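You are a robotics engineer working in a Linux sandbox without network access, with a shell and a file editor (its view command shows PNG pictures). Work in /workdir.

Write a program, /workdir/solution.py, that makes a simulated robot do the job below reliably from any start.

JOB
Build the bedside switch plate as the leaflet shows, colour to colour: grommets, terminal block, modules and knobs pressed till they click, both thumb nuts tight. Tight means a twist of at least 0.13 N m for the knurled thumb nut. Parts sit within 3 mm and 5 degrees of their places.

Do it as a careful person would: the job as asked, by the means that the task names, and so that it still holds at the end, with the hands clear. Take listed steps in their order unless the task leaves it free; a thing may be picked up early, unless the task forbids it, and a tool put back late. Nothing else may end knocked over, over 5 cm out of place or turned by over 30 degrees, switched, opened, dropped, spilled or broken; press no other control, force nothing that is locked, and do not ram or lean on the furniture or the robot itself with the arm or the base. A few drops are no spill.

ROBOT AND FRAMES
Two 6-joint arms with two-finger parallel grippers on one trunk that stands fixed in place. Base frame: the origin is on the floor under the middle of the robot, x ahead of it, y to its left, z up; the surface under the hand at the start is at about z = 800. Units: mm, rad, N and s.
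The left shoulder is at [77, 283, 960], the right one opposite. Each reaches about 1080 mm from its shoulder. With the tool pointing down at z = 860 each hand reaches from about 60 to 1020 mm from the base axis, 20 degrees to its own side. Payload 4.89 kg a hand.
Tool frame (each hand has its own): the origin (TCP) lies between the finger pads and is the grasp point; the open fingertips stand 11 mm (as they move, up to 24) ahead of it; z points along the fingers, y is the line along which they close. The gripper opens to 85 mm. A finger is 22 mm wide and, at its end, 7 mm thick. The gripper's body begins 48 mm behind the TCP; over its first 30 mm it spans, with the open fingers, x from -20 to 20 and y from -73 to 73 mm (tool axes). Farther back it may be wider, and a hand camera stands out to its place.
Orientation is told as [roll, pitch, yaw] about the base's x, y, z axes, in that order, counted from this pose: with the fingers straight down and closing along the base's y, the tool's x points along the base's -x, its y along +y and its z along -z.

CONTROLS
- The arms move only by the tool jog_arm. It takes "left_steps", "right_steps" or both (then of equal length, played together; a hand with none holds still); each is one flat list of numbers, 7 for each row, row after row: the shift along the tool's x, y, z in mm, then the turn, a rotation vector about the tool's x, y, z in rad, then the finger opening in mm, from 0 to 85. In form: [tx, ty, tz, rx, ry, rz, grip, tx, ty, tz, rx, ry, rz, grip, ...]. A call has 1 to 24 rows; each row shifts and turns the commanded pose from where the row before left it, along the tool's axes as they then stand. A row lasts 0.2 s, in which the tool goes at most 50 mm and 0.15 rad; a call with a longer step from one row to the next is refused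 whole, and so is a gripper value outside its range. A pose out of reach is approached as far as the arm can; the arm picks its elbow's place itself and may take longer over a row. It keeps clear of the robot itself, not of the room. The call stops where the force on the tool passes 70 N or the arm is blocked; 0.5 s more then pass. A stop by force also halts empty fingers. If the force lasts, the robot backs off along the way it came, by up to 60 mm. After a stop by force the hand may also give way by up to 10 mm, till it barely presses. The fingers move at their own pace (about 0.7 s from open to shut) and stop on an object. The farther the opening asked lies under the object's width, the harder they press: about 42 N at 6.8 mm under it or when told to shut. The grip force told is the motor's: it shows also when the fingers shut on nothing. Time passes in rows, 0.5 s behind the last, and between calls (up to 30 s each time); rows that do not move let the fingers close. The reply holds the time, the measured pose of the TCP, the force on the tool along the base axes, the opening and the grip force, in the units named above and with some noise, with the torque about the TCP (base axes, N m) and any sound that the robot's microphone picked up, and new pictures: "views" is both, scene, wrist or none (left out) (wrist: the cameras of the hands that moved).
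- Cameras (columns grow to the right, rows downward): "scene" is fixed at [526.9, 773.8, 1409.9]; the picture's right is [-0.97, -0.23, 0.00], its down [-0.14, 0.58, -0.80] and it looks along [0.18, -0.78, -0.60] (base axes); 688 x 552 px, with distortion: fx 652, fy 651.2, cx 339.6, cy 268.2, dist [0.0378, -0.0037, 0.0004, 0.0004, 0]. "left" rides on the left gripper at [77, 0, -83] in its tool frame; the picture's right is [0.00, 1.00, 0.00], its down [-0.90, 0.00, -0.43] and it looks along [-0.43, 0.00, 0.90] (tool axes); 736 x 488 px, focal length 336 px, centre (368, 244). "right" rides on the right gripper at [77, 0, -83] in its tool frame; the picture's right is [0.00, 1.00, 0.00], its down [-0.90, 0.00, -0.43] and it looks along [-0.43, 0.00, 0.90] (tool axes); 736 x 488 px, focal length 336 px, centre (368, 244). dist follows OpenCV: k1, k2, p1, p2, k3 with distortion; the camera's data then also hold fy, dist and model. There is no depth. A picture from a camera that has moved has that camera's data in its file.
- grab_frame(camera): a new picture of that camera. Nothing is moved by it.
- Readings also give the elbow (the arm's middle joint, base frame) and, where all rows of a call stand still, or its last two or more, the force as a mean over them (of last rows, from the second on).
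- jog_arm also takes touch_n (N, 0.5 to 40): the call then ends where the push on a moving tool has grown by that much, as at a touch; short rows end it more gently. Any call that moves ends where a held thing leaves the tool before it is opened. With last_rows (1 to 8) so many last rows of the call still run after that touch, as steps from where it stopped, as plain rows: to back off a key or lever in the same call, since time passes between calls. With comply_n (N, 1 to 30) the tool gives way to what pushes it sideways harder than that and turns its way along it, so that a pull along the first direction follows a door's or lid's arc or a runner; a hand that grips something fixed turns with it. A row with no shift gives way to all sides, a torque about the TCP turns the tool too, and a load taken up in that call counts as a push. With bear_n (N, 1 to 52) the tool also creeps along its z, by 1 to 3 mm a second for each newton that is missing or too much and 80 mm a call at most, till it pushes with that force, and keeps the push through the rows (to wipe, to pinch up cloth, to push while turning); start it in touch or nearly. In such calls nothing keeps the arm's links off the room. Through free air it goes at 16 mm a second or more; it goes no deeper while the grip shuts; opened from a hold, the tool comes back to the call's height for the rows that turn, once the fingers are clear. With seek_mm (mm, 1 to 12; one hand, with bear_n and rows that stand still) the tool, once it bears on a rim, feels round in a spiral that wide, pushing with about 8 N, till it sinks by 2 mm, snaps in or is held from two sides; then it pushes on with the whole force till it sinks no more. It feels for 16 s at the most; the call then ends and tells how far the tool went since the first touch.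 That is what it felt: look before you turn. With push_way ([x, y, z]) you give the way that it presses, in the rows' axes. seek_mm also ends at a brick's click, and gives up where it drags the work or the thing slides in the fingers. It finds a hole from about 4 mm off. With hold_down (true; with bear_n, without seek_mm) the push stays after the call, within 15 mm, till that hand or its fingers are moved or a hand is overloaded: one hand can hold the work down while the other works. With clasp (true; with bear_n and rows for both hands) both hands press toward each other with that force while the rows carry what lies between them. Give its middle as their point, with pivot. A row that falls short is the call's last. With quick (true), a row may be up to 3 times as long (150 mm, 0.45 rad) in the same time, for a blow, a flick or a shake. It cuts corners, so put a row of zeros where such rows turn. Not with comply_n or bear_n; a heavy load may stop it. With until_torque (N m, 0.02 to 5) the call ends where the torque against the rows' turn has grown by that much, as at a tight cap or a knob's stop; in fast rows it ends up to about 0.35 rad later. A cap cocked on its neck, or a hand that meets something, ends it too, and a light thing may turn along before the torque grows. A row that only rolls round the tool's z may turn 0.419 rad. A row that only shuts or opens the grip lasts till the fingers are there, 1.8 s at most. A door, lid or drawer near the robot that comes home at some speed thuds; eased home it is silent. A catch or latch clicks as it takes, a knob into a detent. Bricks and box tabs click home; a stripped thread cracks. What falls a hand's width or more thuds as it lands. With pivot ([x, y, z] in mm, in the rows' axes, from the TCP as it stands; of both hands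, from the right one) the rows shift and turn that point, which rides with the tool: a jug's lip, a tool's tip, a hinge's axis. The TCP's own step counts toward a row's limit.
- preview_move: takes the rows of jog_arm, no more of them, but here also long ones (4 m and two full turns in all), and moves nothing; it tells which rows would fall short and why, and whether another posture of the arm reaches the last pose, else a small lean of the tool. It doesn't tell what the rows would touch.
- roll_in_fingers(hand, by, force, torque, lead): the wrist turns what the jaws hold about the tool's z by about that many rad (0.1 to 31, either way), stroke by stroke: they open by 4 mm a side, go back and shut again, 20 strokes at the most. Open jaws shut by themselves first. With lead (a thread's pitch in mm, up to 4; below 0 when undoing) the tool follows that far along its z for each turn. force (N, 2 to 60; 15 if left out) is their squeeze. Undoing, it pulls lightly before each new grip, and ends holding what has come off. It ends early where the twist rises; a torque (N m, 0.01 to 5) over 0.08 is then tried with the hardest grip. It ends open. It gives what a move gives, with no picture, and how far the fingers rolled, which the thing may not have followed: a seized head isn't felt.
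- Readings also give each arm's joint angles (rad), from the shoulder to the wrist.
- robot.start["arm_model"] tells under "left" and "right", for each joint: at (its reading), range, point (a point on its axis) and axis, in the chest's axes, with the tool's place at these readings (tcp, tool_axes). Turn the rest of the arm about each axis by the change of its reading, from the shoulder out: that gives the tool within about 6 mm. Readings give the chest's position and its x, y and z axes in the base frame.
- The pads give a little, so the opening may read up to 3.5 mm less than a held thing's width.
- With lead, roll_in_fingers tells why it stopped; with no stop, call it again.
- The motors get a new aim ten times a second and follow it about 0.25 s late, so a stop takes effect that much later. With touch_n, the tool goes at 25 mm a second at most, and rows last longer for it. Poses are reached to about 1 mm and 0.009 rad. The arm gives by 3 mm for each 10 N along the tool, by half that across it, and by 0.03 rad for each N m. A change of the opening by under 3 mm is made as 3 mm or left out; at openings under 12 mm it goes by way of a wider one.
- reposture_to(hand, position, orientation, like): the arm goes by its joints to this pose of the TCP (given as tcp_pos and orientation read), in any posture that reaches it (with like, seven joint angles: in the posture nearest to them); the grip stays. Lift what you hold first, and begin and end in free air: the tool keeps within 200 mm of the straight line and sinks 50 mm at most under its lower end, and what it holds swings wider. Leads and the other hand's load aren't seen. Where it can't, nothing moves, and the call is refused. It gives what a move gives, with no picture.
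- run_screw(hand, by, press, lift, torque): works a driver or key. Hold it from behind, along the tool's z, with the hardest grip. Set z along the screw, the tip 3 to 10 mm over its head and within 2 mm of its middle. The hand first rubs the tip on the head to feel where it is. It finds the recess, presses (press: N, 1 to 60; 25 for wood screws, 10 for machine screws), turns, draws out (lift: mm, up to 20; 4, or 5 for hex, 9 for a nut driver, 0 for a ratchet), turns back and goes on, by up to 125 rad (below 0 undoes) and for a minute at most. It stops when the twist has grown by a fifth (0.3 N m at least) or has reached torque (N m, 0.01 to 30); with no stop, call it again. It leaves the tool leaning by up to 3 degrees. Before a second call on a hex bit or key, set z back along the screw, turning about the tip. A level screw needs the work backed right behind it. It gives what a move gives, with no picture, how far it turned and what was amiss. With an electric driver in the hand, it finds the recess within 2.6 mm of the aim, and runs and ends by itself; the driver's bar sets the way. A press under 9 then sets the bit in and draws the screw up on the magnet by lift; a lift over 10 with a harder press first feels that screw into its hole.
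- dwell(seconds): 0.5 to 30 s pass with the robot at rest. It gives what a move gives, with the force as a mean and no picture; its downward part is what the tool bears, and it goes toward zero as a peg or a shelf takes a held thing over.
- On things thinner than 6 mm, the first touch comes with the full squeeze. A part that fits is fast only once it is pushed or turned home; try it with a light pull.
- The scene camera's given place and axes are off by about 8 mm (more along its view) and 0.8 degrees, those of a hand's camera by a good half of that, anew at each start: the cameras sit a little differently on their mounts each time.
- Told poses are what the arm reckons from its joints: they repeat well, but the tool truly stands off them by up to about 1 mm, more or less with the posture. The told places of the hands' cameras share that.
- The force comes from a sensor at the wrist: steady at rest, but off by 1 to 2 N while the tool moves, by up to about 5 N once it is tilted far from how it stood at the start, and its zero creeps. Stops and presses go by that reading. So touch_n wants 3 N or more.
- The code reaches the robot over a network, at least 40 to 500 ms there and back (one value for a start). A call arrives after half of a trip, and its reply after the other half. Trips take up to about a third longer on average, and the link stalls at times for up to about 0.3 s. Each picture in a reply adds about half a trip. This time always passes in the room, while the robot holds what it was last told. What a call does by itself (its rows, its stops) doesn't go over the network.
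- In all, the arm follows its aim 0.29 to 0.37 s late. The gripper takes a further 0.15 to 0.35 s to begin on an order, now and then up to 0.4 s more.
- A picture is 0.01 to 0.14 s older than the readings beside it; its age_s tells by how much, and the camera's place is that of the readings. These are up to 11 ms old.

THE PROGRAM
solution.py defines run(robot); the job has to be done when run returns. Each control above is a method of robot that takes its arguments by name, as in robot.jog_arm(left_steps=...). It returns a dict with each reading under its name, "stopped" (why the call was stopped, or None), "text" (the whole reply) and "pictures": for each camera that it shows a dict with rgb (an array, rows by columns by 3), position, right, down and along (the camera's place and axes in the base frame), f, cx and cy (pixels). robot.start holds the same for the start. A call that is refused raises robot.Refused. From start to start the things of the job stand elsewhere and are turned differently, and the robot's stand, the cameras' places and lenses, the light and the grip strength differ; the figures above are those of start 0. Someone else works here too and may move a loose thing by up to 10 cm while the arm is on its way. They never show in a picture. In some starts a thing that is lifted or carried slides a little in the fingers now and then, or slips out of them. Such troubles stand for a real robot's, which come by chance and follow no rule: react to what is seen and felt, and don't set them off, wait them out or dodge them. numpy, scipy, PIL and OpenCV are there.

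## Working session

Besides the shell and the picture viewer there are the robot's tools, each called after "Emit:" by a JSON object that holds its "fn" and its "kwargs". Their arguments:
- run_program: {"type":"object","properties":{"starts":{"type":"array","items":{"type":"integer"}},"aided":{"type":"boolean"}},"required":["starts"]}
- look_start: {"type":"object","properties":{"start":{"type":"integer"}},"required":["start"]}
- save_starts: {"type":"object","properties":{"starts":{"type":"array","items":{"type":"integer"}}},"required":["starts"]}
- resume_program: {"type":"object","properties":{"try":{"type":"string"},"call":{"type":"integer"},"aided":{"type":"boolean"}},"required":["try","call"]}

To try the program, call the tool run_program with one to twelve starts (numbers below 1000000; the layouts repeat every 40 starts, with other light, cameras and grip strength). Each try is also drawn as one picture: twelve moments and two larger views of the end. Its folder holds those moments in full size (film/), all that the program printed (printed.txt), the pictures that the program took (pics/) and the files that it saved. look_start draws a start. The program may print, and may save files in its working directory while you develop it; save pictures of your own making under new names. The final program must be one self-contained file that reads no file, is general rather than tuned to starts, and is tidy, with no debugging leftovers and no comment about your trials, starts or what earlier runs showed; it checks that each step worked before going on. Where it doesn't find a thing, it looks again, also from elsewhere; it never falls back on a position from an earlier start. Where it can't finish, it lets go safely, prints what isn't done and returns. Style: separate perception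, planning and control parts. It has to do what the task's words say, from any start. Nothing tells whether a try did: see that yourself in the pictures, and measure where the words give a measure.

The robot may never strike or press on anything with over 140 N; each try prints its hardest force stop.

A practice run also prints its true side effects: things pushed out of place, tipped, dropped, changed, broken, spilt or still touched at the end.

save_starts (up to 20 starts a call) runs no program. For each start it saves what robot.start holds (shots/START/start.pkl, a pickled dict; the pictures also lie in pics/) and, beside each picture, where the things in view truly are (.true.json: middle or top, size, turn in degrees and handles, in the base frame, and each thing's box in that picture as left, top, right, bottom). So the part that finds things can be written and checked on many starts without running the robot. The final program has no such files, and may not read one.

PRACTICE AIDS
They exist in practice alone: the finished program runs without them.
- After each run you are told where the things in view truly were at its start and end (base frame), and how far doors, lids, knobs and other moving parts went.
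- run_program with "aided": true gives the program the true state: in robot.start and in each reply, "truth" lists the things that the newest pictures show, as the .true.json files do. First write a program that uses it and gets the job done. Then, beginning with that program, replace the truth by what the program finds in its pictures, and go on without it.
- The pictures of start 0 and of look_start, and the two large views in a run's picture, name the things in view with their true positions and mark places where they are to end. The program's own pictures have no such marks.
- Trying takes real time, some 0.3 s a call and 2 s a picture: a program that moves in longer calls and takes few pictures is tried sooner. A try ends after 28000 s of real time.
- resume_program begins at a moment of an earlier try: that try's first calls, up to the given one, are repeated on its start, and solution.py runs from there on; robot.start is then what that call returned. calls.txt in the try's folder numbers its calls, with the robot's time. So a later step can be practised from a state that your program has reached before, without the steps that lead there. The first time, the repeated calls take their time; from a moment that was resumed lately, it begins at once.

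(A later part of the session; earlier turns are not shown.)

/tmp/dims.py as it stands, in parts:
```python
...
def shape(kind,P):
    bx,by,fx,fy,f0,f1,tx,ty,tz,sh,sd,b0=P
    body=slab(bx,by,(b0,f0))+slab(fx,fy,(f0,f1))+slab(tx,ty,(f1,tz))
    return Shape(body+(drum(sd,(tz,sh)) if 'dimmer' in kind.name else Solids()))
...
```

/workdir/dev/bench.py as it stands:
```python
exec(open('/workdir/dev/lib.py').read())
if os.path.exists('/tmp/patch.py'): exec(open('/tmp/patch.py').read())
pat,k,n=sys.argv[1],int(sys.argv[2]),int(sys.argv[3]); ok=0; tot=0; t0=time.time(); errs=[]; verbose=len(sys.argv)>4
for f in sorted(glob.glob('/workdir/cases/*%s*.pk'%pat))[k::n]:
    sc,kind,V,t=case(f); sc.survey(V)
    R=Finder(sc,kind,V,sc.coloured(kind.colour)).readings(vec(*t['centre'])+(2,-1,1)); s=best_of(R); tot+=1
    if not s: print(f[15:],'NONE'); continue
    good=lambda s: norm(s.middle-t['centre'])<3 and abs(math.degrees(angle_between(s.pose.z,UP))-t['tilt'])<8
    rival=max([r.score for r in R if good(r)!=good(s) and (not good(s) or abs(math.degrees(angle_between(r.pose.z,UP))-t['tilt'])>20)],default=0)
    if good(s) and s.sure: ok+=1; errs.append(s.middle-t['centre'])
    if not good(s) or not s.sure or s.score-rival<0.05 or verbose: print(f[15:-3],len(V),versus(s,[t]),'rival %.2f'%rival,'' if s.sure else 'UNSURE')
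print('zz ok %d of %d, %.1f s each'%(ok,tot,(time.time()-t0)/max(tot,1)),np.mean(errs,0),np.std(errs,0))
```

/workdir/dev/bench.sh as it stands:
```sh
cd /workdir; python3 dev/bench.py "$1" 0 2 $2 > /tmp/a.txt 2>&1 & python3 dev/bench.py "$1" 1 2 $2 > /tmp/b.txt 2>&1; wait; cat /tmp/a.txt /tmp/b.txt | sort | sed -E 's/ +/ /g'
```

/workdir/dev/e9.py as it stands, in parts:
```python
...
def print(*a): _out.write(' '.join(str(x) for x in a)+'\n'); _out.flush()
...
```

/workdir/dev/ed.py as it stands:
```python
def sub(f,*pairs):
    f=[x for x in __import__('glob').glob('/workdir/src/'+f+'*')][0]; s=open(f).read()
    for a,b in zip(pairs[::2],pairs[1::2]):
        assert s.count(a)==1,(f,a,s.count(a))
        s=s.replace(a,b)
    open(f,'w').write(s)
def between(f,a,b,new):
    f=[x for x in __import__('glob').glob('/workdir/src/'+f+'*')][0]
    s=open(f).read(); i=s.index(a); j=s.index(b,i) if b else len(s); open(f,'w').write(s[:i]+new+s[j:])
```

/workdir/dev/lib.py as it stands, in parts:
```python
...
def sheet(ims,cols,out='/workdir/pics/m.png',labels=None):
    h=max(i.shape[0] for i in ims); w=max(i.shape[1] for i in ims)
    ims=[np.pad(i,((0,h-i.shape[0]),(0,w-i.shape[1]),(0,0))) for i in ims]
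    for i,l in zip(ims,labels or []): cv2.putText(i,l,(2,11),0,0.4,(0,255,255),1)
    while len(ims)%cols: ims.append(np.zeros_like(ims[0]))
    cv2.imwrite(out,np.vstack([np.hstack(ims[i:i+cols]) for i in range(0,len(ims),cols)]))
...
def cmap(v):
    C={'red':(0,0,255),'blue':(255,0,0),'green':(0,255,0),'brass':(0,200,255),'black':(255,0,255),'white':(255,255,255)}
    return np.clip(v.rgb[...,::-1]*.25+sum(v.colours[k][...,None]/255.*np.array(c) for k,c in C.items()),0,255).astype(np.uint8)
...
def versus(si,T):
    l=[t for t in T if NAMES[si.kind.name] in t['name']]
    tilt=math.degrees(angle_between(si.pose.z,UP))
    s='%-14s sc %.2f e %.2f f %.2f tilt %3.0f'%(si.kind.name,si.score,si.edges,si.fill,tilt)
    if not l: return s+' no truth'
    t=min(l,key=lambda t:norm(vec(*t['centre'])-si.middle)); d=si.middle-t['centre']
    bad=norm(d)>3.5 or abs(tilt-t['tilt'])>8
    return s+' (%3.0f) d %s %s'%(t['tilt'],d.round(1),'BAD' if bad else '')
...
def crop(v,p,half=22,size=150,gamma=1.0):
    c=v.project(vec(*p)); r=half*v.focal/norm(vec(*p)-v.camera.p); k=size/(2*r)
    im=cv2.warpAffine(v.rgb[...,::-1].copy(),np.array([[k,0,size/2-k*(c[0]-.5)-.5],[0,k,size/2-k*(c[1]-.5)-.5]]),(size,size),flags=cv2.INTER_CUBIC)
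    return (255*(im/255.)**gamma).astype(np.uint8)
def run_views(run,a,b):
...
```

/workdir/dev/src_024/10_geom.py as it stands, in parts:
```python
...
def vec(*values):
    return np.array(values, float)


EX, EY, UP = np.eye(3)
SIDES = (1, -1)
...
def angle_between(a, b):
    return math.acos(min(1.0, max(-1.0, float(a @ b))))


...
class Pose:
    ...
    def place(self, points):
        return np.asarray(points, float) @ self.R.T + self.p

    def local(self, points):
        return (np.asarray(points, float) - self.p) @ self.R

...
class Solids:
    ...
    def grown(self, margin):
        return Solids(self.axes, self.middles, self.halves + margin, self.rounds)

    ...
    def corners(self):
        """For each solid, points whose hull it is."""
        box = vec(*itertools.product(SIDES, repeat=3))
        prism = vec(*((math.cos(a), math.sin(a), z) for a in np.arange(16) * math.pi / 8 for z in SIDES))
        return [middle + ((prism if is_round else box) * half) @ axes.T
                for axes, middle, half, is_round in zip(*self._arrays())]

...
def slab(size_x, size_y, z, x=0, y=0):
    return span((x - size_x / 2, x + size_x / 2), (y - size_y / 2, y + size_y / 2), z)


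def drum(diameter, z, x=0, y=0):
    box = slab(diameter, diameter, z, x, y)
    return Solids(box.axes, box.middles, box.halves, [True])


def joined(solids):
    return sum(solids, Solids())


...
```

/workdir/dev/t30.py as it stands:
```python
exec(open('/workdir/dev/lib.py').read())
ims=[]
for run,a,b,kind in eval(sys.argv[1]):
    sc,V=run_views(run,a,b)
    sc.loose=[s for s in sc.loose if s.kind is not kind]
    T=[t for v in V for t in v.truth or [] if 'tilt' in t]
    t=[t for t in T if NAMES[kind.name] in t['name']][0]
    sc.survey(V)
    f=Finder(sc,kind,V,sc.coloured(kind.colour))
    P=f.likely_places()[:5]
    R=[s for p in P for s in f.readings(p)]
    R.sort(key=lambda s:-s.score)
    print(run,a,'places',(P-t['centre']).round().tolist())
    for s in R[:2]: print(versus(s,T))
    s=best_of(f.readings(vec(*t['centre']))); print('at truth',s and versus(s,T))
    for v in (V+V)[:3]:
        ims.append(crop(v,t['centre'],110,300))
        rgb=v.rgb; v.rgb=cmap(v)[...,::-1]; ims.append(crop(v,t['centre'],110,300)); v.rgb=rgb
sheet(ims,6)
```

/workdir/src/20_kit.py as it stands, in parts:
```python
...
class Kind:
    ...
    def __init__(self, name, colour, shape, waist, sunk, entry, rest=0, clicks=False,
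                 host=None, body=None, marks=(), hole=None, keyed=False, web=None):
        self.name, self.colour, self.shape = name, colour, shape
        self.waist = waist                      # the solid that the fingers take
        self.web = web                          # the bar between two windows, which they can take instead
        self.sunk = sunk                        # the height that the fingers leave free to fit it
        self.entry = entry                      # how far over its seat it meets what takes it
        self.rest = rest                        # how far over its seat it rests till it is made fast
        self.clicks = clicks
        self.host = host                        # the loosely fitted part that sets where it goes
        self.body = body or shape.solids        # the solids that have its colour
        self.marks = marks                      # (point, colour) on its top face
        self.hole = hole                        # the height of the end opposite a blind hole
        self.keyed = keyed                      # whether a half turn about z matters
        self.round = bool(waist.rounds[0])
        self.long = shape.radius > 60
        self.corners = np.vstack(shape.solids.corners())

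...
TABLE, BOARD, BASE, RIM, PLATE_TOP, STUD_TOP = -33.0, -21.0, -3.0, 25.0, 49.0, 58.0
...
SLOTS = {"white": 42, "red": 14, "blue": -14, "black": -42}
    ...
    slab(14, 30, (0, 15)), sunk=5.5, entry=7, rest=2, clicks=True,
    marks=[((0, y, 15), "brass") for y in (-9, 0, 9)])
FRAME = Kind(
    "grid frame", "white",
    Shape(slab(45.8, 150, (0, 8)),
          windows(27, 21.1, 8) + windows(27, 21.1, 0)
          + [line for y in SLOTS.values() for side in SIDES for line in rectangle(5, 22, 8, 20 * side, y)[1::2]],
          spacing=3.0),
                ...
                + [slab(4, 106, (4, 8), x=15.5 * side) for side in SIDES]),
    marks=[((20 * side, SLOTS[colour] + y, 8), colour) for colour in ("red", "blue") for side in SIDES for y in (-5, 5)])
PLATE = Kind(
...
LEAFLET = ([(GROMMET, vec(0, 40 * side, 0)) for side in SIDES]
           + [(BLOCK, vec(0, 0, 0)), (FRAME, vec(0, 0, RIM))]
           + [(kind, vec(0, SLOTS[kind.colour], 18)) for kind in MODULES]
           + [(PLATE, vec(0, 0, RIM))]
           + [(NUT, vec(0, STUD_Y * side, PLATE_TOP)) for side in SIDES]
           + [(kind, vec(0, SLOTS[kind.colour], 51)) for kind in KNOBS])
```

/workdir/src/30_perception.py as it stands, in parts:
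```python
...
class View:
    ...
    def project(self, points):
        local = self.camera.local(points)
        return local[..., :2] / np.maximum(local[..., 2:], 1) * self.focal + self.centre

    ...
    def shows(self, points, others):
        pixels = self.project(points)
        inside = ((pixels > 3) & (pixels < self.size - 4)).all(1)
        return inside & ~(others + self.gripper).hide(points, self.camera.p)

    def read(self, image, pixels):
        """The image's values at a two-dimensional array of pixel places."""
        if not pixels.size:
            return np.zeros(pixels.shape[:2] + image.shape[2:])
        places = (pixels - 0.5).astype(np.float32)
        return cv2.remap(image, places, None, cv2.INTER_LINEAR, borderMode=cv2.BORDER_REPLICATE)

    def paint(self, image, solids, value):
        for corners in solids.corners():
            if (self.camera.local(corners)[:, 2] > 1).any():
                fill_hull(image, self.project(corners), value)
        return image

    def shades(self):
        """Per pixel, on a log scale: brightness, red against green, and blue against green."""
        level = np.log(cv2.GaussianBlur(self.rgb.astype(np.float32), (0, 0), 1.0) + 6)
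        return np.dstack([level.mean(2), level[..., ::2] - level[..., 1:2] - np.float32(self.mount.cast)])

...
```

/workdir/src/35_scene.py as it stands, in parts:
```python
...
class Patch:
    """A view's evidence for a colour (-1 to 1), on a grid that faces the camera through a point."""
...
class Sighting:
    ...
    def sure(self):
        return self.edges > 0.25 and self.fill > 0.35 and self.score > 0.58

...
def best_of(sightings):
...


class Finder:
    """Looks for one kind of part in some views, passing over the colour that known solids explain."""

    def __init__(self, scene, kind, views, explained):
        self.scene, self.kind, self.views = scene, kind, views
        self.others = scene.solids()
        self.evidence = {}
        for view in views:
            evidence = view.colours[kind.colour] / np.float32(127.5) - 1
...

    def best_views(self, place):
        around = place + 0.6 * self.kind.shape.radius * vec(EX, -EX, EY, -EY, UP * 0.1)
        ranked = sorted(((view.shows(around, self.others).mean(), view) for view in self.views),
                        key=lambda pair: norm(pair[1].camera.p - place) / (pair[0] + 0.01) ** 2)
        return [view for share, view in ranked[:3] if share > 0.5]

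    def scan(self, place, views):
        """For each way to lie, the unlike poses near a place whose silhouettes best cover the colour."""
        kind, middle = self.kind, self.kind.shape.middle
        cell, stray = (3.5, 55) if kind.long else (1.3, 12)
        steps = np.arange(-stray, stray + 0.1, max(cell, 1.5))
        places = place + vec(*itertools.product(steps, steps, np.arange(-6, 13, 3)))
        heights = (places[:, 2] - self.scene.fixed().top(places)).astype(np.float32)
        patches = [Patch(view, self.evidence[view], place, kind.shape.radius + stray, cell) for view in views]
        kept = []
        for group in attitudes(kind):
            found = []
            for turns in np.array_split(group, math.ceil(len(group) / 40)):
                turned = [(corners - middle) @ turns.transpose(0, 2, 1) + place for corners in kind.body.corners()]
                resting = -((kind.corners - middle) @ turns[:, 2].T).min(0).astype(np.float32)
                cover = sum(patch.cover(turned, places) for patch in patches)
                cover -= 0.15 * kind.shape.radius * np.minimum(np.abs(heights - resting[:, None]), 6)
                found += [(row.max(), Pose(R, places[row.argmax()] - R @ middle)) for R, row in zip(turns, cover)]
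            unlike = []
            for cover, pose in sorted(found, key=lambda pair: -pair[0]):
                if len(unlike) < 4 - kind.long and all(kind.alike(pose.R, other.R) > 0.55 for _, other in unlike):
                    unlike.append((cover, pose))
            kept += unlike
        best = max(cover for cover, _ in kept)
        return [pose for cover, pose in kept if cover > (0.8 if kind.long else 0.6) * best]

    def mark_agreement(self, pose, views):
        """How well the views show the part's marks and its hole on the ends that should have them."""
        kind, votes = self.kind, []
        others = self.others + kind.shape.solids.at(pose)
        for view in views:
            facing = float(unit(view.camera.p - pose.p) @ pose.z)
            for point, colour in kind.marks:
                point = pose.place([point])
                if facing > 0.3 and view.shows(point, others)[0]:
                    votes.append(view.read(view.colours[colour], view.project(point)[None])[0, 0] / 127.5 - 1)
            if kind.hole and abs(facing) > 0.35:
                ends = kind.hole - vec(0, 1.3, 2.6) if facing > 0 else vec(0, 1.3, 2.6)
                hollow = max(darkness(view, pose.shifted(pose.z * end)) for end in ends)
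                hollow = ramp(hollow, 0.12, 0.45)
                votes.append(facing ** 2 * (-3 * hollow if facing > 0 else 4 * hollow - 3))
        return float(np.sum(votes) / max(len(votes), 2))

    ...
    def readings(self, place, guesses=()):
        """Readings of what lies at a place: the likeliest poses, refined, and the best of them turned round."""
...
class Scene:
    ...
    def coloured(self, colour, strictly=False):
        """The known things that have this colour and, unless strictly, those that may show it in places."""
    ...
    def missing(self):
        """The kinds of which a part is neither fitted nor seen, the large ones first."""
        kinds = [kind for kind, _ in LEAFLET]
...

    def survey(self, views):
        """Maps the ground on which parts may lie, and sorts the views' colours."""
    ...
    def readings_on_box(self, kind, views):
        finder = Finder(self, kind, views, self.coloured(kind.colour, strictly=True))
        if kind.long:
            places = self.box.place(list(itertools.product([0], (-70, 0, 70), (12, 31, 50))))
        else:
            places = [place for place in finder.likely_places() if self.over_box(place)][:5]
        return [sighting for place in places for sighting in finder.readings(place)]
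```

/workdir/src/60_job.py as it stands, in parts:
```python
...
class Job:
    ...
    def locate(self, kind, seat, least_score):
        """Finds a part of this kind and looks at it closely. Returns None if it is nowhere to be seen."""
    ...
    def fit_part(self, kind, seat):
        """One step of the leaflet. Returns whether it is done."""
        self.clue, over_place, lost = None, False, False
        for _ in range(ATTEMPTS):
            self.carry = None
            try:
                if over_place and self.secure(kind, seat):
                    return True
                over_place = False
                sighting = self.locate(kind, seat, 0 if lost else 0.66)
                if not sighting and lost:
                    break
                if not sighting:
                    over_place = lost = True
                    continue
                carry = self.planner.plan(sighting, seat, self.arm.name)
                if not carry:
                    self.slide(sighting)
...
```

View /workdir/pics/m.png

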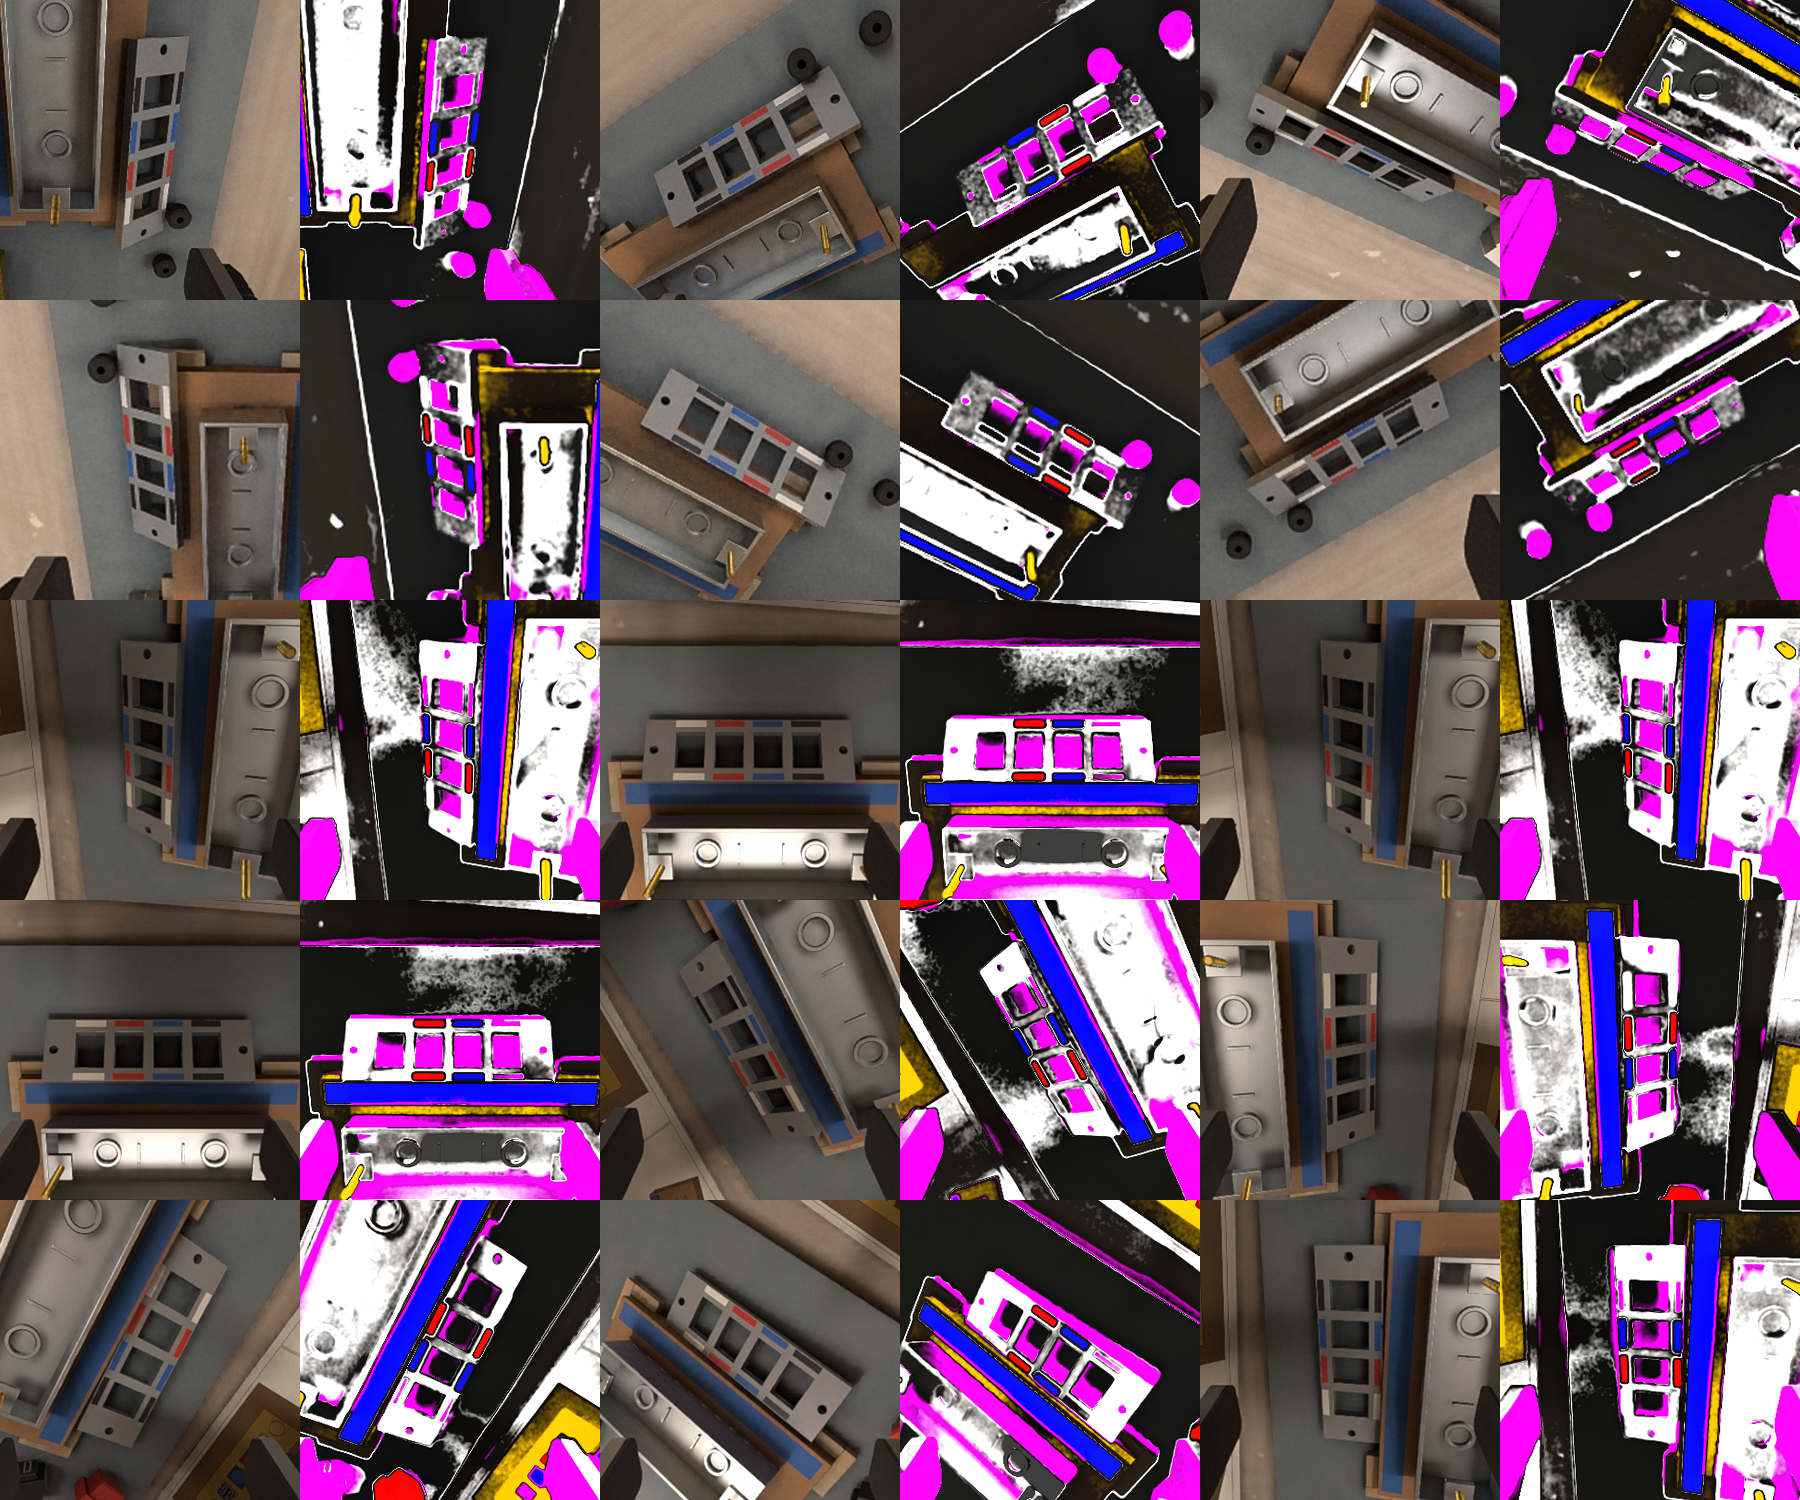

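```bash
cd /workdir; export OMP_NUM_THREADS=1; cat > /tmp/e.py <<'EOF'
exec(open('/workdir/dev/ed.py').read())
sub('35','''        best = max(cover for cover, _ in kept)
        return [pose for cover, pose in kept if cover > (0.8 if kind.long else 0.6) * best]''','''        best = max(cover for cover, _ in kept)
        return [pose for cover, pose in kept if cover > best - (0.2 if kind.long else 0.4) * abs(best)]''')
sub('35','''            places = self.box.place(list(itertools.product([0], (-70, 0, 70), (12, 31, 50))))''','''            across = [(0, 12), (0, 31), (0, 50), (75, BOARD + 12), (-75, BOARD + 12)]
            places = self.box.place([(x, y, z) for x, z in across for y in (-70, 0, 70)])''')
EOF
python3 /tmp/e.py
cat > dev/t34.py <<'EOF'
exec(open('/workdir/dev/lib.py').read())
for run,a,b,kind in [('030_start62',103,108,FRAME),('030_start62',109,114,FRAME),('030_start71',95,98,FRAME),('030_start71',99,105,FRAME),('030_start71',229,235,FRAME)]:
    sc,V=run_views(run,a,b)
    sc.loose=[s for s in sc.loose if s.kind is not kind]
    T=[t for v in V for t in v.truth or [] if 'tilt' in t]
    t0=time.time(); sc.survey(V); R=sc.readings_on_box(kind,V); R.sort(key=lambda s:-s.score)
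    print(run,a,'%.1fs'%(time.time()-t0),len(R)); 
    for s in R[:2]: print('   ',versus(s,T))
EOF
python3 dev/t34.py
grep -hE "inspect => (grid frame|faceplate)" runs/0{23,24,29,30}*/out.txt | awk '{for(i=1;i<=NF;i++) if($i=="sc") print $(i+1), $(i+3), $(i+5), ($NF=="BAD"?"BAD":"")}' | sort -n | head -30
```

```text
030_start62 103 12.4s 34
    grid frame     sc 0.29 e 0.34 f 0.54 tilt  49 ( 34) d [ 63.8 -46.4   2.7] BAD
    grid frame     sc 0.23 e 0.25 f 0.55 tilt  87 ( 34) d [ 57.5 -54.2  37.9] BAD
030_start62 109 13.8s 38
    grid frame     sc 0.40 e 0.40 f 0.44 tilt  94 ( 34) d [ 87.9 -44.1  -3.4] BAD
    grid frame     sc 0.39 e 0.23 f 0.69 tilt  98 ( 34) d [ 56.6 -43.5  41.8] BAD
030_start71 95 8.8s 50
    grid frame     sc 1.12 e 0.77 f 0.58 tilt  25 ( 25) d [-0.9  1.   0.3] 
    grid frame     sc 1.12 e 0.77 f 0.58 tilt  25 ( 25) d [-0.9  1.   0.3] 
030_start71 99 12.3s 42
    grid frame     sc 0.31 e 0.32 f 0.52 tilt  28 ( 25) d [-69.6  -0.3  25.6] BAD
    grid frame     sc 0.31 e 0.26 f 0.48 tilt   0 ( 25) d [-74.7  -6.9  10.4] BAD
030_start71 229 11.7s 49
    grid frame     sc 0.35 e 0.29 f 0.42 tilt  55 (  3) d [-133.2   28.9   65.6] BAD
    grid frame     sc 0.35 e 0.27 f 0.48 tilt  34 (  3) d [-123.6   20.6   59.4] BAD
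0.64 0.47 0.80 BAD
0.64 0.50 0.36 BAD
0.94 0.73 0.78 
1.01 0.72 0.81 
1.03 0.67 0.58 
1.03 0.76 0.64 
1.06 0.71 0.74 
1.08 0.74 0.57 
1.08 0.76 0.84 
1.10 0.78 0.49 
1.11 0.69 0.77 
1.11 0.76 0.57 
1.12 0.71 0.83 
1.12 0.77 0.58 
1.14 0.73 0.77 
1.15 0.73 0.74 
1.16 0.71 0.71 
1.16 0.73 0.85 
1.16 0.77 0.86 
1.19 0.72 0.76 
1.19 0.82 0.84 
1.20 0.74 0.74 
1.20 0.74 0.76 
1.20 0.75 0.74 
1.20 0.78 0.83 
1.21 0.75 0.74 
1.21 0.77 0.57 
1.21 0.80 0.80 
1.21 0.81 0.56 
1.22 0.76 0.75 
```

```bash
cd /workdir; export OMP_NUM_THREADS=1; cp -r src dev/src_030; cat > /tmp/e.py <<'EOF'
exec(open('/workdir/dev/ed.py').read())
sub('35','''            across = [(0, 12), (0, 31), (0, 50), (75, BOARD + 12), (-75, BOARD + 12)]
            places = self.box.place([(x, y, z) for x, z in across for y in (-70, 0, 70)])''','''            places = self.box.place(list(itertools.product([0], (-70, 0, 70), (12, 31, 50))))''')
sub('20','''host=None, body=None, marks=(), hole=None''','''host=None, body=None, marks=None, hole=None''')
sub('20','''self.marks = marks                      # (point, colour) on its top face''','''self.marks = marks or {}                # the patches of other colours on its top face''')
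sub('20','''marks=[((0, y, 15), "brass") for y in (-9, 0, 9)])''','''marks={"brass": joined(drum(5, (15, 15), y=y) for y in (-9, 0, 9))})''')
sub('20','''marks=[((20 * side, SLOTS[colour] + y, 8), colour) for colour in ("red", "blue") for side in SIDES for y in (-5, 5)])''','''marks={colour: joined(slab(5, 22, (8, 8), 20 * side, SLOTS[colour]) for side in SIDES) for colour in ("red", "blue")})''')
between('35','class Finder:','    def best_views','''def evidence(views, colour, explained):
    """For each view's pixels, from -1 to 1, whether they have the colour; 0 where these solids explain them."""
    return {view: view.paint(view.colours[colour] / np.float32(127.5) - 1, explained.grown(1.5) + view.gripper, 0)
            for view in views}


class Finder:
    """Looks for one kind of part in some views, passing over the colour that known solids explain."""

    def __init__(self, scene, kind, views, explained):
        self.scene, self.kind, self.views = scene, kind, views
        self.others = scene.solids()
        self.evidence = evidence(views, kind.colour, explained)
        self.marks = [(solids, evidence(views, colour, scene.coloured(colour)))
                      for colour, solids in kind.marks.items() if kind.long]

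    def density(self, images, points):
        """For a grid of points, the share of their surroundings that has the colour in these images."""
        total, seen = np.zeros(points.shape[:2]), np.full(points.shape[:2], 0.01)
        for view, image in images.items():
            pixels = view.project(points)
            value = view.read(image, pixels) * ((pixels > 0) & (pixels < view.size)).all(2)
            total += np.maximum(value, 0)
            seen += value != 0
        return ndimage.gaussian_filter(total / np.maximum(seen, 1), 0.4 * self.kind.shape.radius / self.scene.CELL)

    def likely_places(self):
        """Places over the ground that have the colours in most of the views, the best first."""
        points = self.scene.ground + UP * min(11, self.kind.shape.high[2])
        density = self.density(self.evidence, points)
        if self.marks:
            density += 0.25 * np.tanh(50 * np.min([self.density(images, points) for _, images in self.marks], 0))
        highest = ndimage.maximum_filter(density, int(self.kind.shape.radius / self.scene.CELL) | 1)
        peaks = (density == highest) & (density > 0.15)
        return points[peaks][np.argsort(-density[peaks])]

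''')
sub('35','''        patches = [Patch(view, self.evidence[view], place, kind.shape.radius + stray, cell) for view in views]
''','''        layers = [(kind.body, self.evidence)]
        layers += [(solids, {view: 4 * np.maximum(images[view], 0) for view in views}) for solids, images in self.marks]
        layers = [(solids, [Patch(view, images[view], place, kind.shape.radius + stray, cell) for view in views])
                  for solids, images in layers]
''')
sub('35','''                turned = [(corners - middle) @ turns.transpose(0, 2, 1) + place for corners in kind.body.corners()]
                resting = -((kind.corners - middle) @ turns[:, 2].T).min(0).astype(np.float32)
                cover = sum(patch.cover(turned, places) for patch in patches)
                cover -= 0.15 * kind.shape.radius * np.minimum(np.abs(heights - resting[:, None]), 6)
''','''                resting = -((kind.corners - middle) @ turns[:, 2].T).min(0).astype(np.float32)
                cover = -0.15 * kind.shape.radius * np.minimum(np.abs(heights - resting[:, None]), 6)
                for solids, patches in layers:
                    hulls = [(corners - middle) @ turns.transpose(0, 2, 1) + place for corners in solids.corners()]
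                    cover += sum(patch.cover(hulls, places) for patch in patches)
''')
sub('35','''            for point, colour in kind.marks:
                point = pose.place([point])
                if facing > 0.3 and view.shows(point, others)[0]:
                    votes.append(view.read(view.colours[colour], view.project(point)[None])[0, 0] / 127.5 - 1)
''','''            for colour, solids in kind.marks.items() if facing > 0.3 else ():
                points = pose.place(solids.middles)
                pixels = view.project(points[view.shows(points, others)])
                votes += list(view.read(view.colours[colour], pixels[None])[0] / 127.5 - 1)
''')
EOF
python3 /tmp/e.py
time python3 dev/t30.py "[('030_start62',103,108,FRAME),('030_start62',109,114,FRAME),('030_start71',95,98,FRAME),('030_start71',99,105,FRAME),('030_start71',229,235,FRAME)]"; python3 dev/perch.py
```

```text
030_start62 103 places [[220.0, 219.0, -21.0], [1.0, 21.0, -9.0]]
grid frame     sc 0.48 e 0.21 f 0.91 tilt  32 ( 34) d [194.  255.8  -7.2] BAD
grid frame     sc 0.47 e 0.21 f 0.89 tilt  32 ( 34) d [193.1 255.5  -6.6] BAD
at truth grid frame     sc 0.00 e 0.25 f 0.00 tilt  96 ( 34) d [ 53.  -46.5   7.4] BAD
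030_start62 109 places [[221.0, 258.0, -21.0], [-37.0, 288.0, -9.0], [1.0, 9.0, -9.0]]
grid frame     sc 0.18 e 0.15 f 0.71 tilt  51 ( 34) d [190.9 234.2   5. ] BAD
grid frame     sc 0.15 e 0.12 f 0.45 tilt   0 ( 34) d [191.5 240.3 -12.3] BAD
at truth grid frame     sc 0.11 e 0.21 f 0.00 tilt  63 ( 34) d [ 51.7 -43.   24.2] BAD
030_start71 95 places [[17.0, 1.0, -5.0], [79.0, -173.0, -17.0]]
grid frame     sc 1.11 e 0.77 f 0.56 tilt  25 ( 25) d [-0.9  1.   0.3] 
grid frame     sc 0.98 e 0.76 f 0.54 tilt 155 ( 25) d [-0.9  1.   0.2] BAD
at truth grid frame     sc 1.11 e 0.77 f 0.56 tilt  25 ( 25) d [-0.9  1.   0.3] 
030_start71 99 places [[8.0, 1.0, -5.0]]
grid frame     sc 1.05 e 0.73 f 0.50 tilt  24 ( 25) d [-1.1  0.9  0.1] 
grid frame     sc 1.05 e 0.73 f 0.50 tilt  24 ( 25) d [-1.1  0.9  0.1] 
at truth grid frame     sc 1.05 e 0.73 f 0.50 tilt  24 ( 25) d [-1.1  0.9  0.1] 
030_start71 229 places [[-0.0, 3.0, 0.0], [-480.0, 331.0, -12.0]]
grid frame     sc 1.24 e 0.80 f 0.54 tilt   3 (  3) d [-1.1  0.8  0.1] 
grid frame     sc 1.24 e 0.80 f 0.54 tilt   3 (  3) d [-1.1  0.8  0.1] 
at truth grid frame     sc 1.24 e 0.80 f 0.54 tilt   3 (  3) d [-1.1  0.8  0.1] 
0 024_start43 188 3 20.5s grid frame     sc 1.05 e 0.70 f 0.81 tilt  38 ( 37) d [ 1.4 -1.1  2.1]  | plan 1.3s ('right', True, 54, np.float64(46.0), np.float64(62.0), array([ 0. , 21.4, 24.3]))
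1 023_start62 157 2 13.4s grid frame     sc 1.31 e 0.82 f 0.81 tilt   0 (  0) d [0.7 0.6 0.9]  | plan 0.2s ('left', True, 0, np.float64(46.0), np.float64(62.0), array([ 0. , 28. , 21.7]))
2 024_start47 577 3 8.0s faceplate      sc 1.15 e 0.72 f 0.85 tilt  50 ( 50) d [ 0.2 -2.4 -0.1]  | plan 6.6s None
3 024_start52 608 2 5.0s faceplate      sc 1.15 e 0.74 f 0.84 tilt  48 ( 48) d [-0.1  0.3  0.4]  | plan 6.1s None
4 024_start52 612 3 7.9s faceplate      sc 1.11 e 0.71 f 0.81 tilt  48 ( 48) d [-0.2  0.4  0.8]  | plan 5.9s None
5 024_start45 665 3 8.3s faceplate      sc 1.17 e 0.80 f 0.78 tilt  19 ( 20) d [-0.6 -0.1  0.4]  | plan 0.1s ('left', True, 20, np.float64(56.0), np.float64(72.0), array([ 0. ,  0.7, 26.7]))
6 024_start45 672 2 4.4s faceplate      sc 0.97 e 0.73 f 0.82 tilt  53 ( 20) d [-46.4 -44.4 -21.9] BAD | plan 0.2s ('left', True, 52, np.float64(56.0), np.float64(72.0), array([  0. , -28.6,  26.7]))
7 028_start42 78 3 16.4s grid frame     sc 1.16 e 0.76 f 0.72 tilt  21 ( 21) d [-0.6 -0.8  0.3]  | plan 0.1s ('left', True, 18, np.float64(46.0), np.float64(62.0), array([ 0. , 26. , 22.1]))
8 028_start43 78 3 18.4s grid frame     sc 1.18 e 0.79 f 0.81 tilt  27 ( 26) d [ 1.4 -0.8  1.8]  | plan 1.5s ('left', True, 38, np.float64(46.0), np.float64(62.0), array([ 0. , 31.9, 23.3]))
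9 028_start62 80 3 18.9s grid frame     sc 1.19 e 0.79 f 0.78 tilt  26 ( 26) d [0.9 0.1 0. ]  | plan 1.3s ('left', True, 8, np.float64(46.0), np.float64(53.0), array([ 0. , 46.1, 23.9]))
10 028_start45 77 3 21.7s grid frame     sc 1.21 e 0.81 f 0.78 tilt  25 ( 25) d [-0.2 -0.3  0.2]  | plan 0.1s ('left', True, 23, np.float64(46.0), np.float64(62.0), array([ 0. , -1.8, 22.1]))
11 028_start47 80 3 22.9s grid frame     sc 1.28 e 0.77 f 0.78 tilt   0 (  0) d [-0.4 -0.1 -0.3]  | plan 0.1s ('left', True, 8, np.float64(46.0), np.float64(62.0), array([ 0. ,  3.5, 22.9]))
12 028_start52 88 3 22.4s grid frame     sc 1.19 e 0.77 f 0.84 tilt   0 (  0) d [-0.7  0.1  0.1]  | plan 0.2s ('left', True, 0, np.float64(46.0), np.float64(62.0), array([ 0. ,  0. , 24.7]))
real	0m20.836s
user	0m20.739s
sys	0m0.084s
```

```bash
cd /workdir; export OMP_NUM_THREADS=1; sed -i 's/{view: 4 \* np.maximum(images\[view\], 0)/{view: 12 * np.maximum(images[view], 0)/' src/35_scene.py
time python3 dev/t30.py "[('030_start62',103,108,FRAME),('030_start62',109,114,FRAME),('030_start71',95,98,FRAME),('030_start71',99,105,FRAME),('030_start71',229,235,FRAME)]"
cat > /tmp/w.py <<'EOF'
exec(open('/workdir/dev/lib.py').read())
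sc,V=run_views('030_start62',103,108)
T=[t for v in V for t in v.truth or [] if 'grid frame' in t['name']][0]
sc.loose=[s for s in sc.loose if s.kind is not FRAME]; sc.survey(V)
f=Finder(sc,FRAME,V,sc.coloured('white')); s=best_of(f.readings(vec(*T['centre']))); print(versus(s,[T]))
for v in V:
    P=s.pose.place([(x,y,8) for x in (-12,12) for y in (-64,64)]); sh=v.read(v.shades(),v.project(P)[None])[0]
    B=sc.board.place([(-115,y,BOARD) for y in (-50,0,50)]); print(sh.round(3).tolist(), 'board',v.read(v.shades(),v.project(B)[None])[0].round(3).tolist())
EOF
python3 /tmp/w.py
```

```text
030_start62 103 places [[220.0, 219.0, -21.0], [1.0, 21.0, -9.0]]
grid frame     sc 0.93 e 0.83 f 0.11 tilt  34 ( 34) d [ 1.4 -0.4  0.9] 
grid frame     sc 0.85 e 0.84 f 0.09 tilt 146 ( 34) d [ 1.3 -0.4  0.9] BAD
at truth grid frame     sc 0.93 e 0.83 f 0.11 tilt  34 ( 34) d [ 1.4 -0.4  0.9] 
030_start62 109 places [[221.0, 258.0, -21.0], [-37.0, 288.0, -9.0], [1.0, 9.0, -9.0]]
grid frame     sc 0.87 e 0.75 f 0.14 tilt  34 ( 34) d [ 1.7 -0.3  1.1] 
grid frame     sc 0.77 e 0.76 f 0.12 tilt 146 ( 34) d [ 1.7 -0.3  1.1] BAD
at truth grid frame     sc 0.87 e 0.75 f 0.14 tilt  34 ( 34) d [ 1.7 -0.3  1.1] 
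030_start71 95 places [[17.0, 1.0, -5.0], [79.0, -173.0, -17.0]]
grid frame     sc 1.11 e 0.77 f 0.56 tilt  25 ( 25) d [-0.9  1.   0.3] 
grid frame     sc 1.11 e 0.77 f 0.56 tilt  25 ( 25) d [-0.9  1.   0.3] 
at truth grid frame     sc 1.11 e 0.77 f 0.56 tilt  25 ( 25) d [-0.9  1.   0.3] 
030_start71 99 places [[8.0, 1.0, -5.0]]
grid frame     sc 1.05 e 0.73 f 0.50 tilt  24 ( 25) d [-1.1  0.9  0.1] 
grid frame     sc 0.92 e 0.72 f 0.48 tilt 156 ( 25) d [-1.1  0.9  0.1] BAD
at truth grid frame     sc 1.05 e 0.73 f 0.50 tilt  24 ( 25) d [-1.1  0.9  0.1] 
030_start71 229 places [[-0.0, 3.0, 0.0], [-480.0, 331.0, -12.0]]
grid frame     sc 1.24 e 0.80 f 0.54 tilt   3 (  3) d [-1.1  0.8  0.1] 
grid frame     sc 1.24 e 0.80 f 0.54 tilt   3 (  3) d [-1.1  0.8  0.1] 
at truth grid frame     sc 1.24 e 0.80 f 0.54 tilt   3 (  3) d [-1.1  0.8  0.1] 
grid frame     sc 0.93 e 0.83 f 0.11 tilt  34 ( 34) d [ 1.4 -0.4  0.9] 
[[4.77400016784668, 0.05299999937415123, 0.007000000216066837], [4.755000114440918, 0.023000000044703484, 0.009999999776482582], [4.78000020980835, 0.03700000047683716, -0.003000000026077032], [4.803999900817871, 0.03200000151991844, 0.0020000000949949026]] board [[4.7129998207092285, -0.003000000026077032, 0.008999999612569809], [4.708000183105469, 0.012000000104308128, 0.004000000189989805], [4.710999965667725, -0.004999999888241291, 0.0]]
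[[4.75600004196167, 0.039000000804662704, 0.0], [4.72599983215332, 0.03500000014901161, 0.014999999664723873], [4.745999813079834, 0.04600000008940697, 0.006000000052154064], [4.813000202178955, 0.03500000014901161, 0.006000000052154064]] board [[4.65500020980835, -0.017000000923871994, -0.0010000000474974513], [4.6539998054504395, 0.0020000000949949026, -0.01899999938905239], [4.675000190734863, -0.009999999776482582, -0.00800000037997961]]
[[4.9039998054504395, 0.05000000074505806, 0.0020000000949949026], [4.827000141143799, 0.032999999821186066, 0.0020000000949949026], [4.913000106811523, 0.04500000178813934, -0.0010000000474974513], [4.906000137329102, 0.027000000700354576, -0.004999999888241291]] board [[4.801000118255615, -0.004999999888241291, 0.004999999888241291], [4.828999996185303, 0.004999999888241291, -0.003000000026077032], [4.848999977111816, -0.014000000432133675, -0.006000000052154064]]
real	0m23.072s
user	0m22.937s
sys	0m0.100s
```

```bash
cd /workdir; grep -hE "(grid frame|faceplate) +\[" runs/0{23,24,28,29,30}*/out.txt | grep -E " sc " | grep -v "sc 1.00 e 1.00" | awk '{for(i=1;i<=NF;i++) if($i=="sc") print $(i+1), $(i+3), $(i+5), ($0~/grid/?"frame":"plate"), ($NF=="BAD"?"BAD":"")}' | sort -n | uniq | head -50
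```

```text
0.64 0.35 0.66 plate BAD
0.64 0.47 0.80 frame BAD
0.64 0.50 0.36 frame BAD
0.65 0.31 0.75 plate BAD
0.66 0.41 0.56 plate BAD
0.67 0.36 0.74 frame BAD
0.68 0.42 0.51 frame BAD
0.69 0.41 0.63 plate BAD
0.70 0.37 0.68 plate BAD
0.71 0.42 0.73 frame BAD
0.73 0.45 0.58 plate BAD
0.74 0.38 0.72 plate BAD
0.75 0.61 0.42 frame BAD
0.86 0.45 0.72 plate BAD
0.88 0.48 0.71 plate BAD
0.88 0.48 0.75 plate BAD
0.94 0.73 0.78 frame 
0.95 0.53 0.74 plate 
0.96 0.75 0.60 frame BAD
0.98 0.52 0.74 frame 
0.98 0.54 0.76 plate 
0.99 0.52 0.78 plate BAD
0.99 0.73 0.60 frame 
1.00 0.54 0.75 plate 
1.00 0.56 0.73 plate 
1.00 0.56 0.75 plate 
1.01 0.72 0.81 frame 
1.02 0.59 0.74 plate 
1.03 0.60 0.73 plate 
1.03 0.67 0.58 frame 
1.03 0.67 0.58 frame BAD
1.03 0.76 0.64 frame 
1.05 0.58 0.77 plate 
1.05 0.58 0.78 plate 
1.05 0.72 0.76 frame 
1.05 0.73 0.78 frame 
1.06 0.61 0.77 plate 
1.06 0.71 0.74 frame 
1.06 0.73 0.74 frame 
1.07 0.57 0.78 frame 
1.07 0.61 0.78 plate 
1.08 0.57 0.79 frame 
1.08 0.62 0.76 plate 
1.08 0.63 0.75 plate 
1.08 0.74 0.57 frame 
1.08 0.74 0.57 frame BAD
1.08 0.76 0.84 frame 
1.09 0.58 0.76 frame 
1.09 0.61 0.78 plate 
1.09 0.68 0.50 frame 
```

```bash
cd /workdir; export OMP_NUM_THREADS=1; cat > /tmp/e.py <<'EOF'
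exec(open('/workdir/dev/ed.py').read())
sub('35','''        return self.edges > 0.25 and self.fill > 0.35 and self.score > 0.58''','''        return self.edges > 0.25 and self.score > 0.58 and (self.fill > 0.35 or self.kind.long and self.score > 0.8)''')
sub('60','''self.locate(kind, seat, 0 if lost else 0.66)''','''self.locate(kind, seat, 0 if lost else 0.8 if kind.long else 0.66)''')
sub('35','''        layers += [(solids, {view: 12 * np.maximum(images[view], 0) for view in views}) for solids, images in self.marks]''','''        layers += [(solids, {view: 12 * images[view].clip(0) for view in views}) for solids, images in self.marks]''')
EOF
python3 /tmp/e.py; (python3 dev/perch.py 0 1 7 8 9 10 11 12 | cut -c1-130) ; cat /tmp/run13.sh; bash dev/bench.sh "" | tail -30
```

```text
0 024_start43 188 3 19.6s grid frame     sc 0.67 e 0.54 f 0.64 tilt  38 ( 37) d [ -1.  -27.9  -5.1] BAD | plan 2.2s ('right', True
1 023_start62 157 2 13.0s grid frame     sc 1.31 e 0.82 f 0.81 tilt   0 (  0) d [0.7 0.6 0.9]  | plan 0.2s ('left', True, 0, np.fl
7 028_start42 78 3 16.6s grid frame     sc 1.16 e 0.76 f 0.72 tilt  21 ( 21) d [-0.6 -0.8  0.3]  | plan 0.1s ('left', True, 18, np
8 028_start43 78 3 18.4s grid frame     sc 1.18 e 0.79 f 0.81 tilt  27 ( 26) d [ 1.4 -0.8  1.8]  | plan 1.5s ('left', True, 38, np
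9 028_start62 80 3 18.1s grid frame     sc 1.19 e 0.79 f 0.78 tilt  26 ( 26) d [0.9 0.1 0. ]  | plan 1.3s ('left', True, 8, np.flo
10 028_start45 77 3 20.8s grid frame     sc 1.21 e 0.81 f 0.78 tilt  25 ( 25) d [-0.2 -0.3  0.2]  | plan 0.1s ('left', True, 23, n
11 028_start47 80 3 21.2s grid frame     sc 1.28 e 0.77 f 0.78 tilt   0 (  0) d [-0.4 -0.1 -0.3]  | plan 0.1s ('left', True, 8, np
12 028_start52 88 3 20.8s grid frame     sc 1.19 e 0.77 f 0.84 tilt   0 (  0) d [-0.7  0.1  0.1]  | plan 0.3s ('left', True, 0, np
cd /workdir; (timeout 560 python3 dev/t13.py $(seq 0 2 38) > /tmp/a.txt 2>&1 &) ; timeout 560 python3 dev/t13.py $(seq 1 2 39) > /tmp/b.txt 2>&1; while pgrep -f dev/t13.py >/dev/null; do sleep 1; done; sort -n /tmp/a.txt /tmp/b.txt | sed 's/gro.:L //g; s/ter.:L //; s/gri.:L //'
020_s1_0238_rockerswitch 2 rocker switch sc 0.48 e 0.36 f 0.48 tilt 177 ( 0) d [ 3.5 -1.7 3.5] BAD rival 0.00 UNSURE
020_s6_0386_charger 2 charger sc 0.48 e 0.23 f 0.75 tilt 47 ( 90) d [13.3 -0.9 -3.3] BAD rival 0.00 UNSURE
020_s8_0384_charger 2 charger sc 0.38 e 0.20 f 0.69 tilt 89 ( 90) d [ 3.4 -0.7 -7.9] BAD rival 0.00 UNSURE
zz ok 103 of 105, 0.9 s each [-0.08 -0.03 0.06] [0.71 0.79 0.82]
zz ok 105 of 106, 0.9 s each [-0.08 -0.11 0.03] [0.71 0.7 0.8 ]
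```

```bash
cd /workdir; export OMP_NUM_THREADS=1; cat > /tmp/w.py <<'EOF'
exec(open('/workdir/dev/lib.py').read())
sc,V=run_views('024_start43',188,192); sc.fitted=LEAFLET[:3]
T=[t for v in V for t in v.truth or [] if 'grid frame' in t['name']][0]
sc.loose=[s for s in sc.loose if s.kind is not FRAME]; sc.survey(V)
f=Finder(sc,FRAME,V,sc.coloured('white',True))
print(sc.box.local(vec(*T['centre'])), sc.missing())
for p in [vec(*T['centre'])]+list(sc.box.place([(0,0,31),(0,70,31),(0,-70,31)])):
    views=f.best_views(p); S=f.scan(p,views); print(len(views),[( (q.place(FRAME.shape.middle)-T['centre']).round().tolist(), round(math.degrees(angle_between(q.z,UP)))) for q in S])
    s=best_of(f.readings(p)); print(versus(s,[T]))
ims=[]
for v in V:
    ims.append(crop(v,T['centre'],110,400))
    rgb=v.rgb; v.rgb=cmap(v)[...,::-1]; ims.append(crop(v,T['centre'],110,400)); v.rgb=rgb
sheet(ims,4)
EOF
python3 /tmp/w.py
```

```text
[ 4.26 14.43 40.62] [<__main__.Kind object at 0x7f3b11a5bed0>]
3 [([-2.0, -2.0, -3.0], 0), ([1.0, 1.0, 0.0], 17), ([1.0, 1.0, 6.0], 34)]
grid frame     sc 0.54 e 0.30 f 0.72 tilt  13 ( 37) d [ 1.4 -1.4 -0.2] BAD
3 [([0.0, 1.0, -4.0], 0), ([4.0, 1.0, -4.0], 17), ([0.0, 1.0, -4.0], 34)]
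grid frame     sc 0.50 e 0.33 f 0.74 tilt 164 ( 37) d [ 2.1 -0.5 -0.7] BAD
3 [([1.0, 1.0, -4.0], 0), ([1.0, 1.0, -4.0], 180), ([1.0, 1.0, -1.0], 17), ([1.0, 1.0, -4.0], 34)]
grid frame     sc 0.54 e 0.30 f 0.72 tilt  13 ( 37) d [ 1.4 -1.5 -0.3] BAD
3 [([-1.0, -31.0, -13.0], 22), ([-1.0, -31.0, -10.0], 37)]
grid frame     sc 0.67 e 0.54 f 0.64 tilt  38 ( 37) d [ -1.  -27.9  -5.1] BAD
```

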